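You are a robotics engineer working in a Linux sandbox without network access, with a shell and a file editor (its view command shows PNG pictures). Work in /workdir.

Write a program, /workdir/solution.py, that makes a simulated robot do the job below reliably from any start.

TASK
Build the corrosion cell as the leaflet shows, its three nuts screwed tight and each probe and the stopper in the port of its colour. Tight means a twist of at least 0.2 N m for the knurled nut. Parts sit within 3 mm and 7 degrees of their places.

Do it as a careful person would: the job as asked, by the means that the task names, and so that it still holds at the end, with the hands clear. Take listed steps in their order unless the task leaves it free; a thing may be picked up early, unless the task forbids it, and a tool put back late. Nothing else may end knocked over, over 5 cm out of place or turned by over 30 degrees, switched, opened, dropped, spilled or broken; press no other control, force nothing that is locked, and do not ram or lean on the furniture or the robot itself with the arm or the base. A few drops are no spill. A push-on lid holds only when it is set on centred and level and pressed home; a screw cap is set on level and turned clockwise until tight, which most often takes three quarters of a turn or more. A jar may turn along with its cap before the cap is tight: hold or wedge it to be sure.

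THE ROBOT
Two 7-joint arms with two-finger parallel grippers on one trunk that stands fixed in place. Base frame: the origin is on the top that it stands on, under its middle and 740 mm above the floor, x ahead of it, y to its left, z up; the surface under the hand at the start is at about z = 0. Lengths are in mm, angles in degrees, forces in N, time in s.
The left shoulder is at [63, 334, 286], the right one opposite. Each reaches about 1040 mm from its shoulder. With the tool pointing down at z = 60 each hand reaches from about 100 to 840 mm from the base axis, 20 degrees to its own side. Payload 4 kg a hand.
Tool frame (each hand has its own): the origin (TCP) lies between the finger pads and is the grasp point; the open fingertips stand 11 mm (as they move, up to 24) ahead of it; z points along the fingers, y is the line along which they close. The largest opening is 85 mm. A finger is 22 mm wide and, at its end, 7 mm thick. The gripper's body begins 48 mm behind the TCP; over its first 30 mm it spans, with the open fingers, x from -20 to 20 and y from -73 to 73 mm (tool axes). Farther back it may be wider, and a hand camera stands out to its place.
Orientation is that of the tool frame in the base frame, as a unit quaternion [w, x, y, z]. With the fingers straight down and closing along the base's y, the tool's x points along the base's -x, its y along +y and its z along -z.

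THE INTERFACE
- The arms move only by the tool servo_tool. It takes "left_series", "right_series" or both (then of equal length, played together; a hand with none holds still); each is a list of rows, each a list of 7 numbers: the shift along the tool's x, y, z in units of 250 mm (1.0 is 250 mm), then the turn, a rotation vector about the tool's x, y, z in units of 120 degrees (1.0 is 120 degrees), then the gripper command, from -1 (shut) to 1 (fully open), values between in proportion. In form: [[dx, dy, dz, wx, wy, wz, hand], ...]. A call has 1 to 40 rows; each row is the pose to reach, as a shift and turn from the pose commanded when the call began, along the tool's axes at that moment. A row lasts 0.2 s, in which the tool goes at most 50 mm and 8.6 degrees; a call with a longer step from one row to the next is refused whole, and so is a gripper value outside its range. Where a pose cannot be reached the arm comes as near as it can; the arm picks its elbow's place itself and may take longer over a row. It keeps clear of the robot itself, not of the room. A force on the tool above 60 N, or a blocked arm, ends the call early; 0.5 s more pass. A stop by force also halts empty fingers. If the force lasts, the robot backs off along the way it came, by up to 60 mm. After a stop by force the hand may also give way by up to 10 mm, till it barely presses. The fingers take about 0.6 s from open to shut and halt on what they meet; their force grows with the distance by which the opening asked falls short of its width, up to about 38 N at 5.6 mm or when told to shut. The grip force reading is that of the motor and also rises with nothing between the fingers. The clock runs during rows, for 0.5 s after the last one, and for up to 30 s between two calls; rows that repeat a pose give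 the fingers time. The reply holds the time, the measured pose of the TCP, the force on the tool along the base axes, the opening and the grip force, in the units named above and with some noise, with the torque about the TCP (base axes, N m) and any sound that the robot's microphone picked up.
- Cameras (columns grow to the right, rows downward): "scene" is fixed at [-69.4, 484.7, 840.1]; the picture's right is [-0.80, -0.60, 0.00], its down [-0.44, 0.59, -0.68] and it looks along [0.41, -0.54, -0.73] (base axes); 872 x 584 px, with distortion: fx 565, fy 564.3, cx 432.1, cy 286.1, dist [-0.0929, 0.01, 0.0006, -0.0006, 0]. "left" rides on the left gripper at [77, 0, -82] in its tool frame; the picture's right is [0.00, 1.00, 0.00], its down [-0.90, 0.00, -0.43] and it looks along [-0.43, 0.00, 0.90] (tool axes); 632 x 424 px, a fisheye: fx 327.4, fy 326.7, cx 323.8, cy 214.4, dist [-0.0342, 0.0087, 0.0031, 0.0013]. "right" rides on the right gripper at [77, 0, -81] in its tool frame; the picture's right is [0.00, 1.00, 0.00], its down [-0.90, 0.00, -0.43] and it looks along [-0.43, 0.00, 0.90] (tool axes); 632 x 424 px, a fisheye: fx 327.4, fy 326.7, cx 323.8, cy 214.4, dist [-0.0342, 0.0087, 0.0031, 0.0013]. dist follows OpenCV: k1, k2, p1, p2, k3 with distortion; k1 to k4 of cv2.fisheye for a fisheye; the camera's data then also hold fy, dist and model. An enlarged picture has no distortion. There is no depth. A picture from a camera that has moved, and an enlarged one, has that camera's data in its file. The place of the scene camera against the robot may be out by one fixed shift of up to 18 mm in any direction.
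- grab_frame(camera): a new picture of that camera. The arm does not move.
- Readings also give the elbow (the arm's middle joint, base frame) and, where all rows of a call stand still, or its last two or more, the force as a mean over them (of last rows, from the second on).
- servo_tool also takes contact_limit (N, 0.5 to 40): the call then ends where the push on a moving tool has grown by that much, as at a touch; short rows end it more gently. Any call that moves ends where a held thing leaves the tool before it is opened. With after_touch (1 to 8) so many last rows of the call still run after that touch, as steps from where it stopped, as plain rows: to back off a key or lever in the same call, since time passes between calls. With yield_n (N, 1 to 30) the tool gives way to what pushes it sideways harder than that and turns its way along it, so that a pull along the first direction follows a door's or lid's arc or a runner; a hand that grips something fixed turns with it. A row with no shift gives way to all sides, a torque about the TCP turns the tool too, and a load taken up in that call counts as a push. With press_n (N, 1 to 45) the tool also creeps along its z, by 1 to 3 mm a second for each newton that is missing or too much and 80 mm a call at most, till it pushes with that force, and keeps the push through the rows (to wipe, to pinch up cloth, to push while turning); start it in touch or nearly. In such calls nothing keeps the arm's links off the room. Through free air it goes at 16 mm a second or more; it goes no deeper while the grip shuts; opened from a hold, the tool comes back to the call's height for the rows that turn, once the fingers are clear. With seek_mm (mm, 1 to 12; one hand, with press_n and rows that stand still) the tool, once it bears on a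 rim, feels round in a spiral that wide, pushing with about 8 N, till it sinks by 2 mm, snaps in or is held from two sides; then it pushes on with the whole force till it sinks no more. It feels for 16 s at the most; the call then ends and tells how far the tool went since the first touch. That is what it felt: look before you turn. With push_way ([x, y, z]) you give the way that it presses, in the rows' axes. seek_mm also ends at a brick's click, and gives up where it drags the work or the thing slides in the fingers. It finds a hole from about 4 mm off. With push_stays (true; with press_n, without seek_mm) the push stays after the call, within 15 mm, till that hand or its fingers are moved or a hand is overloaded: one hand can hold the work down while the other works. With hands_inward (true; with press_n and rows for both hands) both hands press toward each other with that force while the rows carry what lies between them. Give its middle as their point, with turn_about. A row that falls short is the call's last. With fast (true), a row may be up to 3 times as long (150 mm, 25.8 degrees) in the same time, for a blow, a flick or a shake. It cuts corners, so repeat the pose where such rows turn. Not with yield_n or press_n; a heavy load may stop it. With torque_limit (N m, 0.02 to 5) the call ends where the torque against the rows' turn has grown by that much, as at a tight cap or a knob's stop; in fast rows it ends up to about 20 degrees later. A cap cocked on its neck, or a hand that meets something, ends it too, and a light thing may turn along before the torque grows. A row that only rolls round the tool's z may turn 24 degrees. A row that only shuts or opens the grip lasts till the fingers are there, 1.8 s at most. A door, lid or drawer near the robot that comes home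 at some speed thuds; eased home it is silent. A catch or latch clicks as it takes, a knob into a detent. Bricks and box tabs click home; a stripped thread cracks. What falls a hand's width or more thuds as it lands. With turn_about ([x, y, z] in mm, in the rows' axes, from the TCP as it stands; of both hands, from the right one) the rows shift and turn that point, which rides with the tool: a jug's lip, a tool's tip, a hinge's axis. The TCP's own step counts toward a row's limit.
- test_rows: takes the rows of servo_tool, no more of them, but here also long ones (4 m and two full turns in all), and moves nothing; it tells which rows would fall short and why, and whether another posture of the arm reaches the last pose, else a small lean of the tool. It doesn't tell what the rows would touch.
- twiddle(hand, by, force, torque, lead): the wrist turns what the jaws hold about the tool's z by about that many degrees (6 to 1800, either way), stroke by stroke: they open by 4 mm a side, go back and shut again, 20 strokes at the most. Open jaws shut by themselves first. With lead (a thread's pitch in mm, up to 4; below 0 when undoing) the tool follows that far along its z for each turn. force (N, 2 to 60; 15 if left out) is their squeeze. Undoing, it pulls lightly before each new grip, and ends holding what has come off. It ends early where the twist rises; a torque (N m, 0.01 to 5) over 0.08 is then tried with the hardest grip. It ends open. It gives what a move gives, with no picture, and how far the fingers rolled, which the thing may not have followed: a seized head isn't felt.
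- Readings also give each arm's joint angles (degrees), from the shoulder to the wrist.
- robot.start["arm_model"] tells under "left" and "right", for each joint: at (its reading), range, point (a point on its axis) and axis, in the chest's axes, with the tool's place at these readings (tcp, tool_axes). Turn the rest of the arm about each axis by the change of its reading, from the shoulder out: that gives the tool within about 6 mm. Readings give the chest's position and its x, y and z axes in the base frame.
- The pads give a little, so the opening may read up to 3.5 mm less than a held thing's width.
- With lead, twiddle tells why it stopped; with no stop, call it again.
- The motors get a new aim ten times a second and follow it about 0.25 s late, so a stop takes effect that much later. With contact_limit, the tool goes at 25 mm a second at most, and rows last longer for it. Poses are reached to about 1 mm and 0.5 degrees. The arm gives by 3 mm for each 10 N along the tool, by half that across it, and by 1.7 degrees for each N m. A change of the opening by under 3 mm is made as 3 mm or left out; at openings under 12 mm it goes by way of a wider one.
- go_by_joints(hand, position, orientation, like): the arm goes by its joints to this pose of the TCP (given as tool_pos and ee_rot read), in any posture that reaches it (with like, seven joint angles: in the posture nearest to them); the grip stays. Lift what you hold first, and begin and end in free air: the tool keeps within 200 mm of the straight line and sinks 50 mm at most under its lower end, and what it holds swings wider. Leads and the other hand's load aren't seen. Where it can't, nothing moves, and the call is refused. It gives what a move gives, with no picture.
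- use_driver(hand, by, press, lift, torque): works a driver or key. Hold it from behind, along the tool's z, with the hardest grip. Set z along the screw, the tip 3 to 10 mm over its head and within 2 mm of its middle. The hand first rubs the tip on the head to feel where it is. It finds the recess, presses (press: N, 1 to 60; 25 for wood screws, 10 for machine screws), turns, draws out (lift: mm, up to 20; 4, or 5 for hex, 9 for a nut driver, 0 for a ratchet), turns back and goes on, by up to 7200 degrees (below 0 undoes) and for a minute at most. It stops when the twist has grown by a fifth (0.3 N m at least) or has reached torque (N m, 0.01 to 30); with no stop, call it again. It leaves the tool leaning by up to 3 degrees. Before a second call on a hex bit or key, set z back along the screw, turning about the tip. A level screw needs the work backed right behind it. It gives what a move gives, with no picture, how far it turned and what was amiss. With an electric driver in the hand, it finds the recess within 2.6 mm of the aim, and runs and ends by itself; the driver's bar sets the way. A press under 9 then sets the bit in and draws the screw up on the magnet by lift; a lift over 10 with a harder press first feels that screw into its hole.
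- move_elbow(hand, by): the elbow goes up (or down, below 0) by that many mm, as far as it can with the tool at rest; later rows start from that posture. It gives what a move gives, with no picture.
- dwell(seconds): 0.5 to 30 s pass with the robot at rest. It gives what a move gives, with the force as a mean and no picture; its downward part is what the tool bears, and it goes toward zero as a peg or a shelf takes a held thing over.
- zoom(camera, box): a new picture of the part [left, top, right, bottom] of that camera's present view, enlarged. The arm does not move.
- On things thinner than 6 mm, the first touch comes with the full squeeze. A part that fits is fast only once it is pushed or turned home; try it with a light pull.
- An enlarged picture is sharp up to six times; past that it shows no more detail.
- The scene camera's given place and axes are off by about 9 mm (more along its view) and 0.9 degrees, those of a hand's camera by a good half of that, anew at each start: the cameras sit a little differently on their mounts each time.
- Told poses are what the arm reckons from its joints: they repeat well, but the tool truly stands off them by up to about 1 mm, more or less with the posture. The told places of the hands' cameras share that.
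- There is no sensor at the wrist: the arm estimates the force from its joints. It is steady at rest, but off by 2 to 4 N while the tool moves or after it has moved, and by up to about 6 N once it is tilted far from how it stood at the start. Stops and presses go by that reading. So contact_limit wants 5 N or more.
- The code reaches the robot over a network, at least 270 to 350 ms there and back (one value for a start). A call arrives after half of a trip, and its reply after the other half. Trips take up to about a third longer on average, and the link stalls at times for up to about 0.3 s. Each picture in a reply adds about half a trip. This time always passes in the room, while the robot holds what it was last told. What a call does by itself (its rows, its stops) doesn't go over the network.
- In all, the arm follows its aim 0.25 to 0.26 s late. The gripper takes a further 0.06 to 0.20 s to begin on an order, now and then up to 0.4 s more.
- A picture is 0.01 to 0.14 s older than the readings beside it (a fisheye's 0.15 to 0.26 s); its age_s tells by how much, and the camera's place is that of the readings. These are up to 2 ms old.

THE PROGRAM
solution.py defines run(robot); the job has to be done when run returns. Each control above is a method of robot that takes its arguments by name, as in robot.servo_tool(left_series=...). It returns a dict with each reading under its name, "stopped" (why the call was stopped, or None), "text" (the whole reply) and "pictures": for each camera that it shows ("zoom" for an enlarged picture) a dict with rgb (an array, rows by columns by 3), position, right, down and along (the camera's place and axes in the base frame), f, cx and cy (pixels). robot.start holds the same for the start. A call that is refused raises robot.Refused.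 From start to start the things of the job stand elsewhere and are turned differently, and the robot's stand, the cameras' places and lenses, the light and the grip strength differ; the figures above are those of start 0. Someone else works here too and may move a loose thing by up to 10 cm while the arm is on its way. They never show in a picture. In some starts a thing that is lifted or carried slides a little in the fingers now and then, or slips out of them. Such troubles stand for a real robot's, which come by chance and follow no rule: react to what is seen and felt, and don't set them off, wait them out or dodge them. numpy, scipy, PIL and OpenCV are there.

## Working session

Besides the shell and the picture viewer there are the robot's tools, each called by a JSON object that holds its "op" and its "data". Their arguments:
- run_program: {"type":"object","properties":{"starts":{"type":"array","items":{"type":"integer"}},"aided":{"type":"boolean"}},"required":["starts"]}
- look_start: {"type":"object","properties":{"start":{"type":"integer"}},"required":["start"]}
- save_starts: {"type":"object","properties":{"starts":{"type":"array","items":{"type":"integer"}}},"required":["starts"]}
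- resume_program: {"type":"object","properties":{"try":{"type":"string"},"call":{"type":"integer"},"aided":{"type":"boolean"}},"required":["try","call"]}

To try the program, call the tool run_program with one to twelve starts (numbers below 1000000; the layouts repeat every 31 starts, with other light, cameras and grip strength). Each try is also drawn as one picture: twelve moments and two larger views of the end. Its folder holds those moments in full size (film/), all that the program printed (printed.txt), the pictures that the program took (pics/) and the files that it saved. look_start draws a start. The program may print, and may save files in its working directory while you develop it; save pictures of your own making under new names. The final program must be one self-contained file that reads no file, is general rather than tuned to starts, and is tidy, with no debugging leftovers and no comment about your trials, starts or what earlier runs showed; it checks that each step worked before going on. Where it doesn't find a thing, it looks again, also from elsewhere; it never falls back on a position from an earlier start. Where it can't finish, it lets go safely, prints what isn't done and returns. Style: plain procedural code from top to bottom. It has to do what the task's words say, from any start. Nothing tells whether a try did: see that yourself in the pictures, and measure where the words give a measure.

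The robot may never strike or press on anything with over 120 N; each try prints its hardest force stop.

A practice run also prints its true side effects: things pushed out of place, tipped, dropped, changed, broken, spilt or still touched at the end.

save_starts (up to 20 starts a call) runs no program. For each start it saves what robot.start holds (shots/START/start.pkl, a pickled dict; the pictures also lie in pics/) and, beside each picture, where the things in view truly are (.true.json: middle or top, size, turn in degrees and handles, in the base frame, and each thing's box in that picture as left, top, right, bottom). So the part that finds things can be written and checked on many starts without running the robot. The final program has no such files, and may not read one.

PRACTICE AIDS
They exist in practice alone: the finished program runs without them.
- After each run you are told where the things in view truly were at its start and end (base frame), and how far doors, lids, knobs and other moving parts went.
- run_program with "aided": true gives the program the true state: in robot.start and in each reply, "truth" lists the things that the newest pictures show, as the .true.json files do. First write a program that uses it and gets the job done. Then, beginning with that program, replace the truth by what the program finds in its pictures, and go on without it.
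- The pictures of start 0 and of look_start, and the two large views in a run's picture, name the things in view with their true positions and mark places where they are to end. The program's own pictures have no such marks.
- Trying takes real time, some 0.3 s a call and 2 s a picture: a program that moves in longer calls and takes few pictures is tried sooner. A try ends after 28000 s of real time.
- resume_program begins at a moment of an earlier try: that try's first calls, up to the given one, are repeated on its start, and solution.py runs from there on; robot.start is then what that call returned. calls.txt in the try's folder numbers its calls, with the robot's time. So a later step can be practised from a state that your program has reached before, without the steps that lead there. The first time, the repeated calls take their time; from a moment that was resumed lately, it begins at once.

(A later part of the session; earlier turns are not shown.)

```bash
cd /workdir && cat src/p0_head.py src/p1_motion.py
```

```text
"""Builds the corrosion cell: disc, cap, tube, lid, three nuts, then the probes and the stopper.

Lengths are in mm and angles in degrees, in the base frame unless noted. A hand's heading is the
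bearing of its camera side; its lean tips the wrist toward that side. A thing's place is the middle
of its foot (for a probe, of the foot of its handle).
"""
import itertools
import math
from types import SimpleNamespace

import cv2
import numpy as np
from scipy import ndimage
from scipy.optimize import least_squares
from scipy.spatial import ConvexHull
from scipy.spatial.transform import Rotation

# The robot.
HANDS = ("left", "right")
SIDE = {"left": 1, "right": -1}
SHOULDER = {"left": np.array([60.0, 330.0, 286.0]), "right": np.array([60.0, -330.0, 286.0])}
UPPER_ARM, FOREARM, WRIST_TO_TCP = 420.8, 314.3, 309.4
CAMERA_PLACE = np.array([77.0, 0.0, -81.7])
CAMERA_AXES = Rotation.from_matrix([[0, -0.9026, -0.4305], [1, 0, 0], [0, -0.4305, 0.9026]]).as_matrix()
UP = np.array([0.0, 0.0, 1.0])
TRAVEL_HEIGHT, HOVER = 330.0, 120.0
NUDGES = ((0, 0), (0, 0), (1.5, 0), (-1.5, 0), (0, 1.5), (0, -1.5), (3, 0), (-3, 0))
HEADINGS = np.arange(-180.0, 180.0, 10.0)
LEANS, TIPPING_LEANS = (0, 8, -8, 15, -15, 25, -25, 35, -35, 45, -45, -55), range(-75, 50, 5)
SKEWS = {"disc": (90,), "tube": (90,), "probe": (0, 20, -20, 40, -40), "cap": (90, 30, -30, 60, -60), "nut": (90, 30, -30, 60, -60)}
SWEEPS = ((340, 0), (260, 60), (480, -60))
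MAP_STEP = 3.0
MAP_X, MAP_Y = np.arange(-150.0, 750.0, MAP_STEP), np.arange(-675.0, 720.0, MAP_STEP)

# The kit. width: between the pads; gap: from the foot up to the fingertips; wall: from the axis to the grip;
# slant: the most that the fingers may stand off the axis; lies: the tilts at which it rests and can be told apart.
SHAPES = {
    "disc": SimpleNamespace(radius=19.65, height=14.0, width=40.0, gap=5.0, wall=0.0, slant=100, lies=(0, 90)),
    "cap": SimpleNamespace(radius=25.8, height=12.0, width=51.5, gap=3.0, wall=0.0, slant=180, lies=(0, 90, 180)),
    "tube": SimpleNamespace(radius=55.2, height=80.0, width=5.0, gap=56.0, wall=52.6, slant=37, lies=(0, 90)),
    "lid": SimpleNamespace(radius=83.4, height=30.0, width=27.3, gap=14.0, wall=0.0, slant=55, lies=(0,)),
    "nut": SimpleNamespace(radius=12.9, height=16.0, width=26.5, gap=3.0, wall=0.0, slant=180, lies=(0, 90, 180)),
    "probe": SimpleNamespace(radius=8.15, height=26.0, width=16.8, gap=5.0, wall=0.0, slant=100, lies=(0, 90)),
}
SEAT_HEIGHT = {"disc": 14.0, "cap": 19.0, "tube": 14.0, "lid": 94.0, "nut": 110.0}
ENTRY = {"disc": 4.0, "cap": 9.0, "tube": 12.0, "lid": 27.0, "nut": 11.0}
PITCH, THREAD, TIGHT = 1.0, 6.0, 0.2
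RIM_PRESS, FIRM_GRIP = 45.0, 35.0  # In N.
PLATE_HALF, PLATE_TOP, RING_RADIUS, RING_TOP = 85.0, 14.0, 24.7, 17.3
STUD_RADIUS, STUD_BEARINGS, STUD_TOP = 68.5, (90.0, 200.0, 340.0), 121.0
LID_THICKNESS, LID_FLAT, BOSS_RADIUS, PORT_RADIUS = 10.0, 65.8, 13.5, 35.9
PAINT_RADIUS, PAINT_RISE, STUD_HOLE, TUBE_BORE = 12.3, 1.7, 3.4, 50.1
HUB_RADIUS, HUB_HEIGHT, ROD_RADIUS = 6.5, 5.0, 3.3
BORES = {"cap": 11.9, "nut": 3.0}
RECESSES = {"cap": ((21.1, 0.0), (11.9, 10.0)), "nut": ((3.4, 0.0),)}  # The rings seen from below: radius and height.
HOLDER_HALF, HOLDER_TOP = (82.0, 50.3), 100.0
LEAFLET_HALF, LEAFLET_DEPTH, LEAFLET_TOP = 210.0, 145.0, 264.0
FIXTURES = ("leaflet", "base", "holder")
NUTS = ("first nut", "second nut", "third nut")
# In the leaflet's order: colour, length of rod under the handle, bearing of the port on the lid (None: the boss).
PROBES = {
    "reference electrode": ("blue", 86.0, None),
    "first graphite electrode": ("red", 62.0, 18.0),
    "second graphite electrode": ("red", 62.0, 162.0),
    "port stopper": ("black", 16.0, 306.0),
    "temperature probe": ("yellow", 54.0, 234.0),
    "gas tube": ("green", 70.0, 90.0),
}

# Colours against the table's: middle and spread of log brightness, log red over green and log blue over green.
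COLOURS = {
    "plate": ((-0.66, 0.03, 0.01), (0.22, 0.04, 0.04)),
    "grey": ((-0.33, 0.01, 0.03), (0.1, 0.03, 0.03)),
    "white": ((0.45, 0.02, -0.02), (0.15, 0.06, 0.06)),
    "cream": ((0.03, 0.04, -0.06), (0.25, 0.025, 0.02)),
    "teal": ((-0.2, -0.11, 0.02), (0.25, 0.04, 0.035)),
    "brass": ((0.0, 0.2, -0.62), (0.7, 0.15, 0.2)),
    "orange": ((-0.16, 0.66, -0.87), (0.5, 0.14, 0.25)),
    "red": ((-0.6, 1.1, -0.15), (0.6, 0.35, 0.2)),
    "green": ((-0.8, -0.73, -0.64), (0.6, 0.28, 0.2)),
    "yellow": ((-0.2, 0.24, -1.3), (0.6, 0.12, 0.35)),
    "blue": ((-0.5, -0.38, 0.54), (0.6, 0.22, 0.18)),
    "black": ((-1.25, 0.04, 0.0), (0.35, 0.08, 0.08)),
    "red ring": ((-0.15, 0.55, -0.04), (0.35, 0.2, 0.1)),
    "green ring": ((-0.15, -0.33, -0.3), (0.35, 0.13, 0.13)),
    "yellow ring": ((0.15, 0.17, -0.55), (0.3, 0.12, 0.2)),
}
PAINTS = {"disc": "edge", "cap": "orange", "tube": "teal", "lid": "white", "nut": "brass"}
# The share of a thing's edges that a picture must bear out.
LEAST_SUPPORT = {"base": 0.55, "holder": 0.4, "leaflet": 0.3, "lid": 0.45, "tube": 0.2, "disc": 0.42, "cap": 0.5, "nut": 0.47, "probe": 0.4}
UPENDED_BONUS = {"cap": -0.05, "nut": 0.12}  # A nut on its head still shows most of an upright one's edges.

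state = SimpleNamespace()


class Unfinished(Exception):
    """The job cannot go on."""


# ---------------------------------------------------------------- geometry

def turn(axis, degrees):
    return cv2.Rodrigues(np.asarray(axis, float) * math.radians(degrees))[0]


def rotvec(R):
    return Rotation.from_matrix(R).as_rotvec(degrees=True)


def wrap(degrees):
    return (degrees + 180.0) % 360.0 - 180.0


def bearing(v):
    return math.degrees(math.atan2(v[1], v[0]))


def spoke(degrees):
    """Level unit vectors at these bearings."""
    a = np.radians(degrees)
    return np.stack([np.cos(a), np.sin(a), np.zeros_like(a)], -1)


def apart(a, b):
    """Distance as seen from above."""
    return math.hypot(a[0] - b[0], a[1] - b[1])


def level_with(p, z):
    return np.array([p[0], p[1], z], float)


def circle(radius, z, count):
    return radius * spoke(np.arange(count) * 360.0 / count) + z * UP


def drum(radius, low, high, count):
    return np.vstack([circle(radius, low, count), circle(radius, high, count)])


def lid_rim(z, count):
    return np.maximum(circle(SHAPES["lid"].radius, z, count), [-math.inf, -LID_FLAT, -math.inf])


def grid(xs, ys, zs):
    return np.stack(np.meshgrid(xs, ys, zs, indexing="ij"), -1).reshape(-1, 3).astype(float)


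def new_thing(name, at, yaw=0.0):
    kind = "nut" if name in NUTS else "probe" if name in PROBES else name
    return SimpleNamespace(name=name, kind=kind, at=np.array(at, float), axes=turn(UP, yaw), in_port=False)


def copy_of(thing):
    return SimpleNamespace(**vars(thing))


def yaw_of(thing):
    return bearing(thing.axes[:, 0])


def tilt_of(thing):
    return math.degrees(math.acos(np.clip(thing.axes[2, 2], -1, 1)))


def lie_of(thing):
    """0 for a thing that stands about upright, 180 for one on its head, else 90."""
    return 0 if tilt_of(thing) < 20 else 180 if tilt_of(thing) > 160 else 90


def righting(axis):
    """The small turn that sets an axis straight up, level or straight down, whichever is nearest."""
    nearest = max((UP, -UP, spoke(bearing(axis))), key=lambda way: way @ axis)
    return turn(np.cross(axis, nearest), math.degrees(1))


def on(thing, points):
    """Points given in a thing's own frame, in the base frame."""
    return thing.at + np.asarray(points, float) @ thing.axes.T


def middle_of(thing):
    return on(thing, SHAPES[thing.kind].height / 2 * UP)


def rod_of(name):
    return PROBES[name][1] if name in PROBES else 0.0


def underside(thing, up=UP):
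    """How far down a round thing reaches, but for its rod."""
    shape, cosine = SHAPES[thing.kind], np.clip(thing.axes[:, 2] @ up, -1, 1)
    return thing.at @ up + min(0.0, shape.height * cosine) - shape.radius * math.sqrt(1 - cosine ** 2)


def laid(name, place, tilt, toward=0.0, yaw=None):
    """A thing that rests on a place, with its top tilted toward a bearing."""
    thing = new_thing(name, place, toward if yaw is None else yaw)
    if tilt:
        thing.axes = turn(spoke(toward + 90), tilt) @ thing.axes
        thing.at = thing.at + place - level_with(middle_of(thing), underside(thing))
    return thing


def upended(thing):
    other = copy_of(thing)
    other.at, other.axes = on(thing, SHAPES[thing.kind].height * UP), thing.axes @ turn([0, 1, 0], 180)
    return other
# ---------------------------------------------------------------- moving the arms

def tool_axes(heading, lean=0.0):
    return turn(UP, heading) @ np.diag([1.0, -1.0, -1.0]) @ turn([0, 1, 0], -lean)


def heading_of(R):
    return bearing(R[:, 1]) + 90.0


def fingertip(width):
    """How far the fingertips stand ahead of the TCP at this opening."""
    return math.sqrt(57.5 ** 2 - (width / 2 - 5.5) ** 2) - 33.0


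def wrist_of(hand, p, R):
    """From the shoulder to the wrist, with the tool in that pose."""
    return p - WRIST_TO_TCP * R[:, 2] - SHOULDER[hand]


def twist_of(hand, p, R):
    """The hand's heading against the way in which its arm points."""
    return wrap(heading_of(R) - bearing(wrist_of(hand, p, R)))


def posture(hand, p, R):
    """Joint angles that put the tool there with the elbow up."""
    wrist = wrist_of(hand, p, R)
    d, azimuth = np.linalg.norm(wrist), bearing(wrist)
    a, b = UPPER_ARM, FOREARM
    elbow = math.degrees(math.acos(np.clip((d * d - a * a - b * b) / (2 * a * b), -1, 1)))
    pitch = math.degrees(math.acos(wrist[2] / d) - math.acos(np.clip((a * a + d * d - b * b) / (2 * a * d), -1, 1)))
    M = (turn(UP, azimuth) @ turn([0, 1, 0], pitch + elbow)).T @ R @ turn(UP, 180)
    roll = (bearing(M[:, 2]) + 90) % 180 - 90
    M = turn(UP, -roll) @ M
    bend, spin = math.degrees(math.atan2(M[0, 2], M[2, 2])), math.degrees(math.atan2(M[1, 0], M[1, 1]))
    s = SIDE[hand]
    return np.array([-s * azimuth, pitch, 0.0, elbow, s * roll, bend, s * spin])


def ask(method, **arguments):
    reply = getattr(state.robot, method)(**arguments)
    if "clock" in reply:
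        state.now = reply
    return reply


def tool_pose(hand):
    w, x, y, z = state.now[hand + "_ee_rot"]
    return np.array(state.now[hand + "_tool_pos"], float), Rotation.from_quat([x, y, z, w]).as_matrix()


def track(hand, p, R, sure):
    """Keeps up the estimate of the pose last commanded, from which the next rows count."""
    measured_p, measured_R = tool_pose(hand)
    shift, twist = measured_p - p, rotvec(measured_R @ R.T)
    if not sure or np.linalg.norm(shift) > 1.5 or np.linalg.norm(twist) > 0.8:
        state.aim[hand], state.trust[hand] = (measured_p, measured_R), 1
        return
    n = state.trust[hand] = min(state.trust[hand] + 1, 4)
    state.aim[hand] = (p + shift / n, turn(twist, 1 / n) @ R)


def rows_to(hand, poses):
    p0, R0 = state.aim[hand]
    return np.array([[*(R0.T @ (p - p0) / 250), *(rotvec(R0.T @ R) / 120), state.grip[hand]] for p, R in poses]).tolist()


def play(hand, poses, **options):
    """Goes through the poses, in calls short enough to turn by less than half a turn."""
    for first in range(0, len(poses), 24):
        chunk = poses[first:first + 24]
        reply = ask("servo_tool", **{hand + "_series": rows_to(hand, chunk)}, **options)
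        track(hand, *chunk[-1], sure=not reply["stopped"] and "press_n" not in options)
        if reply["stopped"]:
            break
    return reply


def steps(first, last, step):
    """Poses along the straight line from one pose to another."""
    (p0, R0), (p, R) = first, last
    twist = rotvec(R @ R0.T)
    n = max(1, math.ceil(np.linalg.norm(p - p0) / step), math.ceil(np.linalg.norm(twist) / 7))
    return [(p0 + (p - p0) * k / n, turn(twist, k / n) @ R0) for k in range(1, n + 1)]


def move(hand, p, R=None, step=30.0, **options):
    poses = steps(state.aim[hand], (p, state.aim[hand][1] if R is None else R), step)
    return play(hand, poses + poses[-1:], **options)


def set_opening(hand, width):
    state.grip[hand] = float(np.clip(width / 42.5 - 1, -1, 1))
    return play(hand, [state.aim[hand]] * 2)


def opening(hand):
    return float(state.now[hand + "_width"])


def around(hand, outward, radius, z, twist=0.0, lean=0.0):
    """A pose in polar terms about the hand's shoulder; outward is the angle away from the other arm."""
    azimuth = outward * SIDE[hand]
    return SHOULDER[hand] * [1, 1, 0] + radius * spoke(azimuth) + z * UP, tool_axes(azimuth + twist, lean)


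def swing(hand, p, R):
    """Goes by the joints, which also puts the elbow up again. Both ends must be high in free air."""
    x, y, z, w = Rotation.from_matrix(R).as_quat().tolist()
    try:
        reply = ask("go_by_joints", hand=hand, position=p.tolist(), orientation=[w, x, y, z], like=posture(hand, p, R).tolist())
    except state.robot.Refused:
        return False
    state.trust[hand] = 4
    track(hand, p, R, sure=not reply["stopped"])
    return np.linalg.norm(tool_pose(hand)[0] - p) < 10


def cross(hand, p, R):
    """Swings to a pose; where that is refused, by way of a pose ahead of the shoulder."""
    detours = [around(hand, outward, 380, 400) for outward in (-10, -35, 15)]
    return swing(hand, p, R) or any(swing(hand, *detour) and swing(hand, p, R) for detour in detours)


def within_reach(hand, p, R):
    """The pose, moved toward or away from the shoulder as far as the arm's length calls for."""
    wrist = wrist_of(hand, p, R)
    radius, (least, most) = math.hypot(wrist[0], wrist[1]), np.sqrt(np.maximum(np.array([260.0, 715.0]) ** 2 - wrist[2] ** 2, 0.0))
    return p + (np.clip(radius, least, most) - radius) * spoke(bearing(wrist)), R


def overhead(hand, p, R):
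    """The upright pose at travelling height over a lower one."""
    if p[2] > TRAVEL_HEIGHT - 5:
        return p, R
    return within_reach(hand, level_with(p, TRAVEL_HEIGHT), tool_axes(heading_of(R)))


def rise(hand):
    if state.aim[hand][0][2] < TRAVEL_HEIGHT - 5:
        move(hand, *overhead(hand, *state.aim[hand]), step=40)


def park(hand):
    if not state.parked[hand]:
        rise(hand)
        state.parked[hand] = cross(hand, *around(hand, 40, 350, 420))


def travel(hand, p, R):
    """Takes an empty hand up, over everything on the table and down to the pose. The other arm stands aside."""
    park(HANDS[1 - HANDS.index(hand)])
    rise(hand)
    state.parked[hand] = False
    top = overhead(hand, p, R)
    if not cross(hand, *top):
        return False
    if p[2] < top[0][2]:
        move(hand, p, R, step=40)
    return np.linalg.norm(tool_pose(hand)[0] - p) < 10


def reaches(hand, p, R):
    """Asks the robot whether a straight line from here ends at that pose."""
    reply = ask("test_rows", **{hand + "_series": rows_to(hand, [(p, R)])})
    return "fall short" not in reply["text"]
```

```bash
cd /workdir && cat src/p2_plan.py
```

```text
# ---------------------------------------------------------------- choosing grips that reach and touch nothing

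def beads(points, radius=0.0):
    points = np.asarray(points, float)
    return np.column_stack([points, np.full(len(points), radius)])


def body(thing):
    """A thing's upper surface, as beads: rows of x, y, z and radius."""
    if thing.kind == "base":
        side = np.linspace(-PLATE_HALF, PLATE_HALF, 15)
        studs = [STUD_RADIUS * spoke(a) + z * UP for a in STUD_BEARINGS for z in np.arange(STUD_TOP - 3, 14, -6)]
        parts = [beads(grid(side, side, [PLATE_TOP])), beads(circle(58.5, 22, 60), 3), beads(studs, 3)]
    elif thing.kind == "holder":
        x, y = HOLDER_HALF
        parts = [beads(grid(np.linspace(-x, x, 21), np.linspace(-y, y, 15), [HOLDER_TOP])),
                 beads(grid(np.linspace(-x, x, 15), [-y, y], [20, 40, 60, 80])),
                 beads(grid([-x, x], np.linspace(-y, y, 11), [20, 40, 60, 80])),
                 beads(grid(np.linspace(-x, x, 21), [-y - 4, y + 4], [4]))]
    elif thing.kind == "leaflet":
        panel = grid(np.linspace(-LEAFLET_HALF, LEAFLET_HALF, 29), np.linspace(0, LEAFLET_DEPTH, 23), [0])
        parts = [beads(panel + np.outer(panel[:, 1], UP) * LEAFLET_TOP / LEAFLET_DEPTH, 2 + 4 * panel[:, 1] / LEAFLET_DEPTH)]
    elif thing.kind == "lid":
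        rim = lid_rim(LID_THICKNESS, 60)
        parts = [beads(rim), beads(rim * [0.6, 0.6, 1]), beads(circle(BOSS_RADIUS, SHAPES["lid"].height, 12))]
    else:
        shape = SHAPES[thing.kind]
        top = shape.height + (8 if thing.kind == "probe" else 0)
        parts = [beads(circle(shape.radius, z, int(shape.radius) + 4)) for z in np.arange(top, 0, -20)]
    rows = np.vstack(parts)
    return np.column_stack([on(thing, rows[:, :3]), rows[:, 3]])


def robot_body():
    """The trunk between the arms, and the arms' own columns."""
    pole = np.linspace([0, 0, 105], [-180, 0, 800], 50)
    plate = grid(np.linspace(-118, 76, 21), np.linspace(-32, 32, 7), [88, 112])
    parts = [beads(pole, 21), beads(plate, 3), beads(grid([0], [0], np.arange(0, 70, 10)), 54)]
    for x, y, z in SHOULDER.values():
        parts += [beads(grid([x], [y], np.arange(0, z, 15)), 51), beads([[x, y, z]], 76)]
    return np.vstack(parts)


def obstacles(without=()):
    return np.vstack([robot_body()] + [body(thing) for name, thing in state.things.items() if name not in without])


def hand_boxes(width):
    """The hand in its own frame, as the low and high corners of boxes."""
    half, tip = width / 2, fingertip(width)
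    span = 64 + width / 8
    return np.array([
        [[-11, half, tip - 12], [11, half + 8, tip]],
        [[-11, -half - 8, tip - 12], [11, -half, tip]],
        [[-11, half, tip - 45], [11, half + 13, tip - 12]],
        [[-11, -half - 13, tip - 45], [11, -half, tip - 12]],
        [[-19, 0.7 * half, -60], [19, half + 33, tip - 41]],
        [[-19, -half - 33, -60], [19, -0.7 * half, tip - 41]],
        [[-20, -span, -100], [20, span, -55]],
        [[-38, -42, -330], [38, 42, -82]],
        [[-54, -20, -118], [-30, 20, -82]],
        [[30, -16, -125], [104, 16, -78]],
        [[30, -50, -165], [82, 50, -138]],
    ], float)


def room(boxes, p, R, rows):
    """The least distance from boxes that ride on the tool to these beads, up to 40 mm."""
    local = (rows[:, :3] - p) @ R
    low, high = boxes[:, 0].min(0), boxes[:, 1].max(0)
    near = (np.abs(local - (low + high) / 2) < (high - low) / 2 + rows[:, 3:] + 40).all(1)
    outside = np.maximum(np.maximum(boxes[:, :1] - local[near], local[near] - boxes[:, 1:]), 0)
    return (np.linalg.norm(outside, axis=2) - rows[near, 3]).min(initial=40.0)


def lowest_points(boxes, p, R):
    return p[2] + np.minimum(boxes[:, 0] * R[2], boxes[:, 1] * R[2]).sum(1)


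def clears_table(p, R):
    """Whether all of the hand but the fingers stays well above the table."""
    return lowest_points(hand_boxes(40)[4:], p, R).min() > 18


def clearance(p, R, width, way, rows):
    """The least distance from the hand to these beads as it comes down, and then along way to the pose."""
    boxes = hand_boxes(width)
    rows = rows[rows[:, 2] + rows[:, 3] > lowest_points(boxes, p, R).min() - 1]
    offsets = [back * way for back in (0, 35, 80, HOVER)] + [HOVER * way + up * UP for up in (70, 150)]
    return min(room(boxes, p + offset, R, rows) for offset in offsets)


def strain(hand, p, R):
    """How awkward a pose is for the arm; infinite where it is out of reach."""
    distance = np.linalg.norm(wrist_of(hand, p, R))
    if not 262 < distance < 700:
        return math.inf
    joints, twist = posture(hand, p, R), twist_of(hand, p, R)
    swing_angle, _, _, _, roll, bend, spin = np.abs(joints)
    if joints[5] < -15:  # The wrist gets there by rolling round, not by bending back.
        roll, spin = 180 - roll, 180 - spin
    if swing_angle > 150 or bend > 110 or roll > 135 or abs(twist) > 165:
        return math.inf
    twist_when_upright = twist + wrap(bearing(wrist_of(hand, p, R)) - bearing(p - SHOULDER[hand]))
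    near_limits = 2 * max(0, spin - 140, abs(twist) - 150, abs(twist_when_upright) - 150) + max(0, bend - 95)
    return (spin / 60) ** 2 + (roll / 40) ** 2 + near_limits + max(0, 310 - distance, distance - 630) / 5


def pose_cost(hand, p, R, width, way, rows):
    cost = strain(hand, p, R)
    if math.isinf(cost):
        return cost
    least = clearance(p, R, width, way, rows)
    return math.inf if least < 3 else cost + 60 / least


def new_grip(kind, lean=0.0, tip=0.0, side=1):
    """A way to hold a thing. tip: the change of lean on the way; side: of the tube's axis; play: of the open fingers."""
    return SimpleNamespace(lean=lean, tip=tip, side=side, width=SHAPES[kind].width, play=20.0, makeshift=False)


def makeshift_grips(thing, lean):
    """Ways to get a lying thing out of a tight place: the pads skew to its axis, or on its rod. along: where on its axis."""
    shape, rod = SHAPES[thing.kind], rod_of(thing.name)
    ways = [(skew, shape.height / 2, np.abs(spoke(skew)) @ [shape.width, shape.height, 0]) for skew in SKEWS.get(thing.kind, ())]
    ways += [(skew, -along, 2 * ROD_RADIUS + 0.4 * abs(skew)) for along in np.arange(rod - 8, 12, -20) for skew in (0, 20, -20)]
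    ways += [(90, (shape.height - rod) / 2, shape.height + rod)] if 0 < rod < 30 else []
    return [SimpleNamespace(lean=lean, tip=0.0, side=1, width=float(width), play=11.0, makeshift=True, skew=skew, along=along)
            for skew, along, width in ways]


def grip_pose(thing, heading, grip):
    """Where the tool stands when it holds a thing, the pads clear of what it rests on now and after the tip."""
    shape, R, axis = SHAPES[thing.kind], tool_axes(heading, grip.lean), thing.axes[:, 2]
    gap = 3.0 if thing.kind == "disc" and grip.lean else shape.gap
    pad, on_rod = np.array([11 * R[:, 0], 8 * R[:, 2]]), grip.makeshift and grip.along < 0
    if grip.makeshift:
        pinch = on(thing, grip.along * UP) - (shape.radius - 12) * R[:, 2]
    else:
        pinch = thing.at + grip.side * shape.wall * R[:, 1] + (gap + np.abs(pad @ axis).sum()) * axis
    for up in (UP, R @ tool_axes(heading, grip.lean + grip.tip)[2]):
        floor = on(thing, -rod_of(thing.name) * UP) @ up - 2 if on_rod else underside(thing, up) + 2.5
        pinch = pinch + max(0.0, floor + np.abs(pad @ up).sum() - pinch @ up) * up
    return pinch - (fingertip(grip.width) - 8) * R[:, 2], R


def way_in(kind, R):
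    """Probes are approached and left straight from above, everything else along the fingers."""
    return UP if kind == "probe" else -R[:, 2]


def snags(thing, way, rows):
    """Whether a thing that is drawn off along a slanting way runs into these beads."""
    shape = SHAPES[thing.kind]
    local = (rows[:, :3] - middle_of(thing) - np.outer([30, 60, 90, HOVER], way)[:, None]) @ thing.axes
    inside = (np.hypot(local[..., 0], local[..., 1]) - shape.radius < rows[:, 3] + 3) & (np.abs(local[..., 2]) - shape.height / 2 < rows[:, 3] + 3)
    return way[2] < 0.999 and inside.any()


def pose_costs(hand, thing, poses, width, rows):
    """What speaks against each of these poses of a hand at a thing."""
    p, R = poses[0]
    rows = rows[np.hypot(*(rows[:, :2] - p[:2]).T) < 260 + 2 * SHAPES[thing.kind].wall + 450 * math.hypot(*R[:2, 2])]
    costs = np.array([pose_cost(hand, p, R, min(width, 85), way_in(thing.kind, R), rows) for p, R in poses])
    return np.array([cost + 40 * (cost < math.inf and snags(thing, way_in(thing.kind, R), rows)) for cost, (_, R) in zip(costs, poses)])


def facings(thing):
    """The headings at which the pads can close across a thing, each set with the thing's tilt toward them."""
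    if lie_of(thing) != 90:
        return [(HEADINGS, lie_of(thing))]
    azimuth, tilt = np.array([bearing(thing.axes[:, 2])]), tilt_of(thing)
    return [(azimuth, tilt), (azimuth + 180, -tilt)]


def grips(thing, goal, leans):
    """The ways to take a thing and have it lie as at goal, the plainest first: cost, grip, first and last headings."""
    kind, shape, options = thing.kind, SHAPES[thing.kind], []
    for (firsts, before), (lasts, after), lean in itertools.product(facings(thing), facings(goal), leans):
        tip = wrap(after - before)
        cost = max(abs(lean), abs(lean + tip)) + max(0, tip) / 3 * (kind == "probe")
        if abs(tip) < 120 and abs(wrap(lean - before)) <= shape.slant:
            options += [(cost, new_grip(kind, lean, tip, side), firsts, lasts) for side in ((1, -1) if shape.wall else (1,))]
        if lie_of(thing) == lie_of(goal) == 90 and abs(tip) < 20 and lean in LEANS:
            options += [(abs(lean) + (20 if grip.skew == 90 else 60), grip, firsts + grip.skew, lasts + grip.skew)
                        for grip in makeshift_grips(thing, lean)]
    return sorted(options, key=lambda option: option[0])


def plan_carry(thing, goal, leans, shunned=()):
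    """The cheapest way for one hand to take a thing and set it down at goal, or None."""
    rows, keyed = obstacles([thing.name]), goal.seat and thing.kind == "lid"
    best = None
    for askew, grip, firsts, lasts in grips(thing, goal, leans):
        if cost_of(best) < askew + 12:
            break
        lasts = lasts + (wrap(yaw_of(goal) - yaw_of(thing)) if keyed else 0.0)
        p, R = grip_pose(thing, firsts[0], grip)
        hold, last = (thing.at - p) @ R, tool_axes(lasts[0], grip.lean + grip.tip)
        if not (clears_table(p, R) and clears_table(goal.at - last @ hold, last)):
            continue
        taking = [grip_pose(thing, heading, grip) for heading in firsts]
        for hand in HANDS:
            take = pose_costs(hand, thing, taking, grip.width + grip.play, rows)
            for earlier in shunned:
                if (earlier.hand, earlier.lean) == (hand, grip.lean):
                    take[np.abs(wrap(firsts - earlier.take)) < 25] += 15
            if np.isinf(take).all():
                continue
            leaving = [(goal.at - R @ hold, R) for R in [tool_axes(heading, grip.lean + grip.tip) for heading in lasts]]
            leave = pose_costs(hand, goal, leaving, grip.width + 12, rows)
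            i = np.argmin(take + leave if keyed else take)
            j = i if keyed else np.argmin(leave)
            if askew + take[i] + leave[j] < cost_of(best):
                best = SimpleNamespace(**vars(grip), hand=hand, take=firsts[i], leave=lasts[j], goal=goal, cost=askew + take[i] + leave[j])
    return best


def cost_of(plan):
    return plan.cost if plan else math.inf


def as_goal(thing, seat=False):
    """A goal is the thing as it is to end. Its entry is how far it goes into something on the way there."""
    entry = ENTRY[thing.kind] if seat and thing.kind in ENTRY else 0.0 if lie_of(thing) else rod_of(thing.name)
    return SimpleNamespace(**{**vars(thing), "entry": entry, "seat": seat})


def off_table(at):
    """How far a place lies outside that part of the table on which the kit and the robot stand."""
    return (state.table @ [at[0], at[1], 1]).max()


def resting_goals(name, lie=0):
    """Ways to put a thing down on the bare table so that it can be taken again, the roomiest places first."""
    rows, shape = obstacles([name]), SHAPES[state.things[name].kind]
    rows = rows[rows[:, 2] - rows[:, 3] < 200]
    radius = math.hypot(shape.radius, shape.height / 2 + rod_of(name)) if lie == 90 else shape.radius
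    places = []
    for at in grid(np.arange(130, 521, 20), np.arange(-400, 401, 20), [0]):
        free = (np.hypot(*(rows[:, :2] - at[:2]).T) - rows[:, 3]).min() - radius
        reach = [apart(at, SHOULDER[hand]) for hand in HANDS]
        if free > 15 and off_table(at) < -radius and max(reach) < 660 and min(reach) > 200:
            places.append((min(free, 90) - 0.1 * abs(min(reach) - 400), at))
    chosen = []
    for _, at in sorted(places, key=lambda place: -place[0]):
        if all(apart(at, other) > 50 for other in chosen):
            chosen.append(at)
    return [as_goal(laid(name, at, lie, yaw)) for at in chosen[:8] for yaw in (range(0, 360, 45) if lie == 90 else [0])]


def plan_righting(thing, seat, shunned):
    """Plans the next step for a thing that has fallen over: to upright, or to lie where it can be set upright."""
    uprights = [seat] if thing.kind == "probe" else resting_goals(thing.name)[:3]

    def to_upright(start, shunned=()):
        return min([plan_carry(start, goal, TIPPING_LEANS, shunned) for goal in uprights], key=cost_of, default=None)

    best = to_upright(thing, shunned)
    least = cost_of(best)
    for k, goal in enumerate(resting_goals(thing.name, 90) if lie_of(thing) else ()):
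        if least < 100 + 2 * k:
            break
        first = plan_carry(thing, goal, TIPPING_LEANS, shunned)
        onward = min(cost_of(first and to_upright(goal)), 110 if lie_of(thing) == 180 else math.inf)  # Lying, it can still be turned.
        cost = max(cost_of(first), onward) + 25
        if cost < least:
            best, least = first, cost
    if not best and lie_of(thing) == 180:
        best = min([plan_carry(thing, goal, LEANS, shunned) for goal in resting_goals(thing.name, 180)[:2]], key=cost_of, default=None)
    return best


def plan_move(name, seat, shunned):
    """Plans the way to the seat; where no upright grip does it, the way to a resting place on the table."""
    thing = state.things[name]
    if name in ("disc", "tube") and lie_of(thing) == 90:  # Their two ends are alike.
        plans = [(plan_righting(end, seat, shunned), end) for end in (thing, upended(thing))]
        best, state.things[name] = min(plans, key=lambda pair: cost_of(pair[0]) + 100 * bool(pair[0] and lie_of(pair[0].goal)))
        return best
    if tilt_of(thing) > 4:
        return plan_righting(thing, seat, shunned)
    if thing.kind == "probe":
        return plan_carry(thing, seat, LEANS[:7], shunned)
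    best = plan_carry(thing, seat, (0,), shunned)
    least = cost_of(best)
    for goal in resting_goals(name) if least > 35 else ():
        goal.axes = thing.axes
        onward = plan_carry(goal, seat, (0,))
        first = plan_carry(thing, goal, LEANS, shunned) if cost_of(onward) + 15 < least else None
        if first and max(first.cost - abs(first.lean), onward.cost) + 15 < least:
            best, least = first, max(first.cost - abs(first.lean), onward.cost) + 15
        if least < 45 and not best.goal.seat:
            break
    return best


def plan_stance(name):
    """The hand, the middle heading and the sweep to either side with which a nut on its stud can be turned."""
    grip = new_grip("nut")
    poses, rows = [grip_pose(state.things[name], heading, grip) for heading in HEADINGS], obstacles([name])
    costs = {hand: pose_costs(hand, state.things[name], poses, grip.width + 16, rows) for hand in HANDS}
    options = []
    for hand in HANDS:
        for tens in (9, 7, 5, 3):
            worst = ndimage.maximum_filter1d(costs[hand], 2 * tens + 1, mode="wrap")
            options.append((worst.min() + 4 * (9 - tens), hand, HEADINGS[np.argmin(worst)], 10.0 * tens))
    cost, hand, heading, sweep = min(options)
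    if math.isinf(cost):
        raise Unfinished(f"no hand can turn the {name}")
    return SimpleNamespace(**vars(grip), hand=hand, heading=heading, sweep=sweep)


def rim_pose(nut, push):
    """Where the tool stands when the ends of its shut pads bear on a nut's rim, ready to push it round."""
    outward = spoke(push.way + 90)
    R = turn(np.cross(UP, outward), 12) @ tool_axes(push.heading)
    rim = nut.at + SHAPES["nut"].height * UP + (SHAPES["nut"].radius - 2) * outward - 7 * spoke(push.way)
    return rim - fingertip(0) * R[:, 2], R


def plan_push(name):
    """The hand, its heading and the way to push a nut's rim.

    A push toward the cell's middle is least apt to tip it. An outstretched arm pushes well only away from its shoulder.
    """
    nut, rows, options = state.things[name], obstacles([name]), []
    for hand, astray, facing in itertools.product(HANDS, range(-75, 76, 15), (0, 180)):
        way = bearing(state.things["base"].at - nut.at) + astray
        push = SimpleNamespace(hand=hand, way=way, heading=way + facing)
        p, R = rim_pose(nut, push)
        stretch, inward = max(0.0, apart(p, SHOULDER[hand]) - 400), 1 - spoke(way) @ spoke(bearing(p - SHOULDER[hand]))
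        push.cost = pose_cost(hand, p + 20 * UP, R, 0, UP, rows) + (astray / 25) ** 2 + stretch * inward / 40
        options.append(push)
    best = min(options, key=cost_of)
    if math.isinf(best.cost):
        raise Unfinished(f"no hand can tighten the {name}")
    return best


def overflown(poses, rows):
    """At how many of these poses the tool stands over one of these beads."""
    return sum((np.hypot(*(rows[:, :2] - p[:2]).T) - rows[:, 3]).min() < 35 for p, _ in poses)


def route(hand, first, last, bow=0.0):
    """Poses from one pose to another at its height. The wrist goes straight, but for a bow and the arm's own column."""
    wrists = [wrist_of(hand, *pose) for pose in (first, last)]
    (a0, a1), (r0, r1) = [bearing(wrist) for wrist in wrists], [math.hypot(*wrist[:2]) for wrist in wrists]
    t0, t1 = [twist_of(hand, *pose) for pose in (first, last)]
    lean0, lean1 = [turn(UP, -heading_of(R)) @ R for _, R in (first, last)]
    span, poses = (a1 - a0) / 180, [first]
    for s in np.linspace(0.125, 1, 8):
        chord = max(np.sinc(span), 0.0) / (np.sinc(span * (1 - s)) * (1 - s) / r0 + np.sinc(span * s) * s / r1)
        radius = r1 if s == 1 else max(chord + bow * math.sin(math.pi * s), min(r0, r1, 230))
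        azimuth = a0 + s * (a1 - a0)
        R = turn(UP, azimuth + t0 + s * (t1 - t0)) @ turn(rotvec(lean1 @ lean0.T), s) @ lean0
        p = level_with(SHOULDER[hand] + radius * spoke(azimuth) + WRIST_TO_TCP * R[:, 2], first[0][2])
        poses += steps(poses[-1], within_reach(hand, p, R), 36)
    return poses[1:]
```

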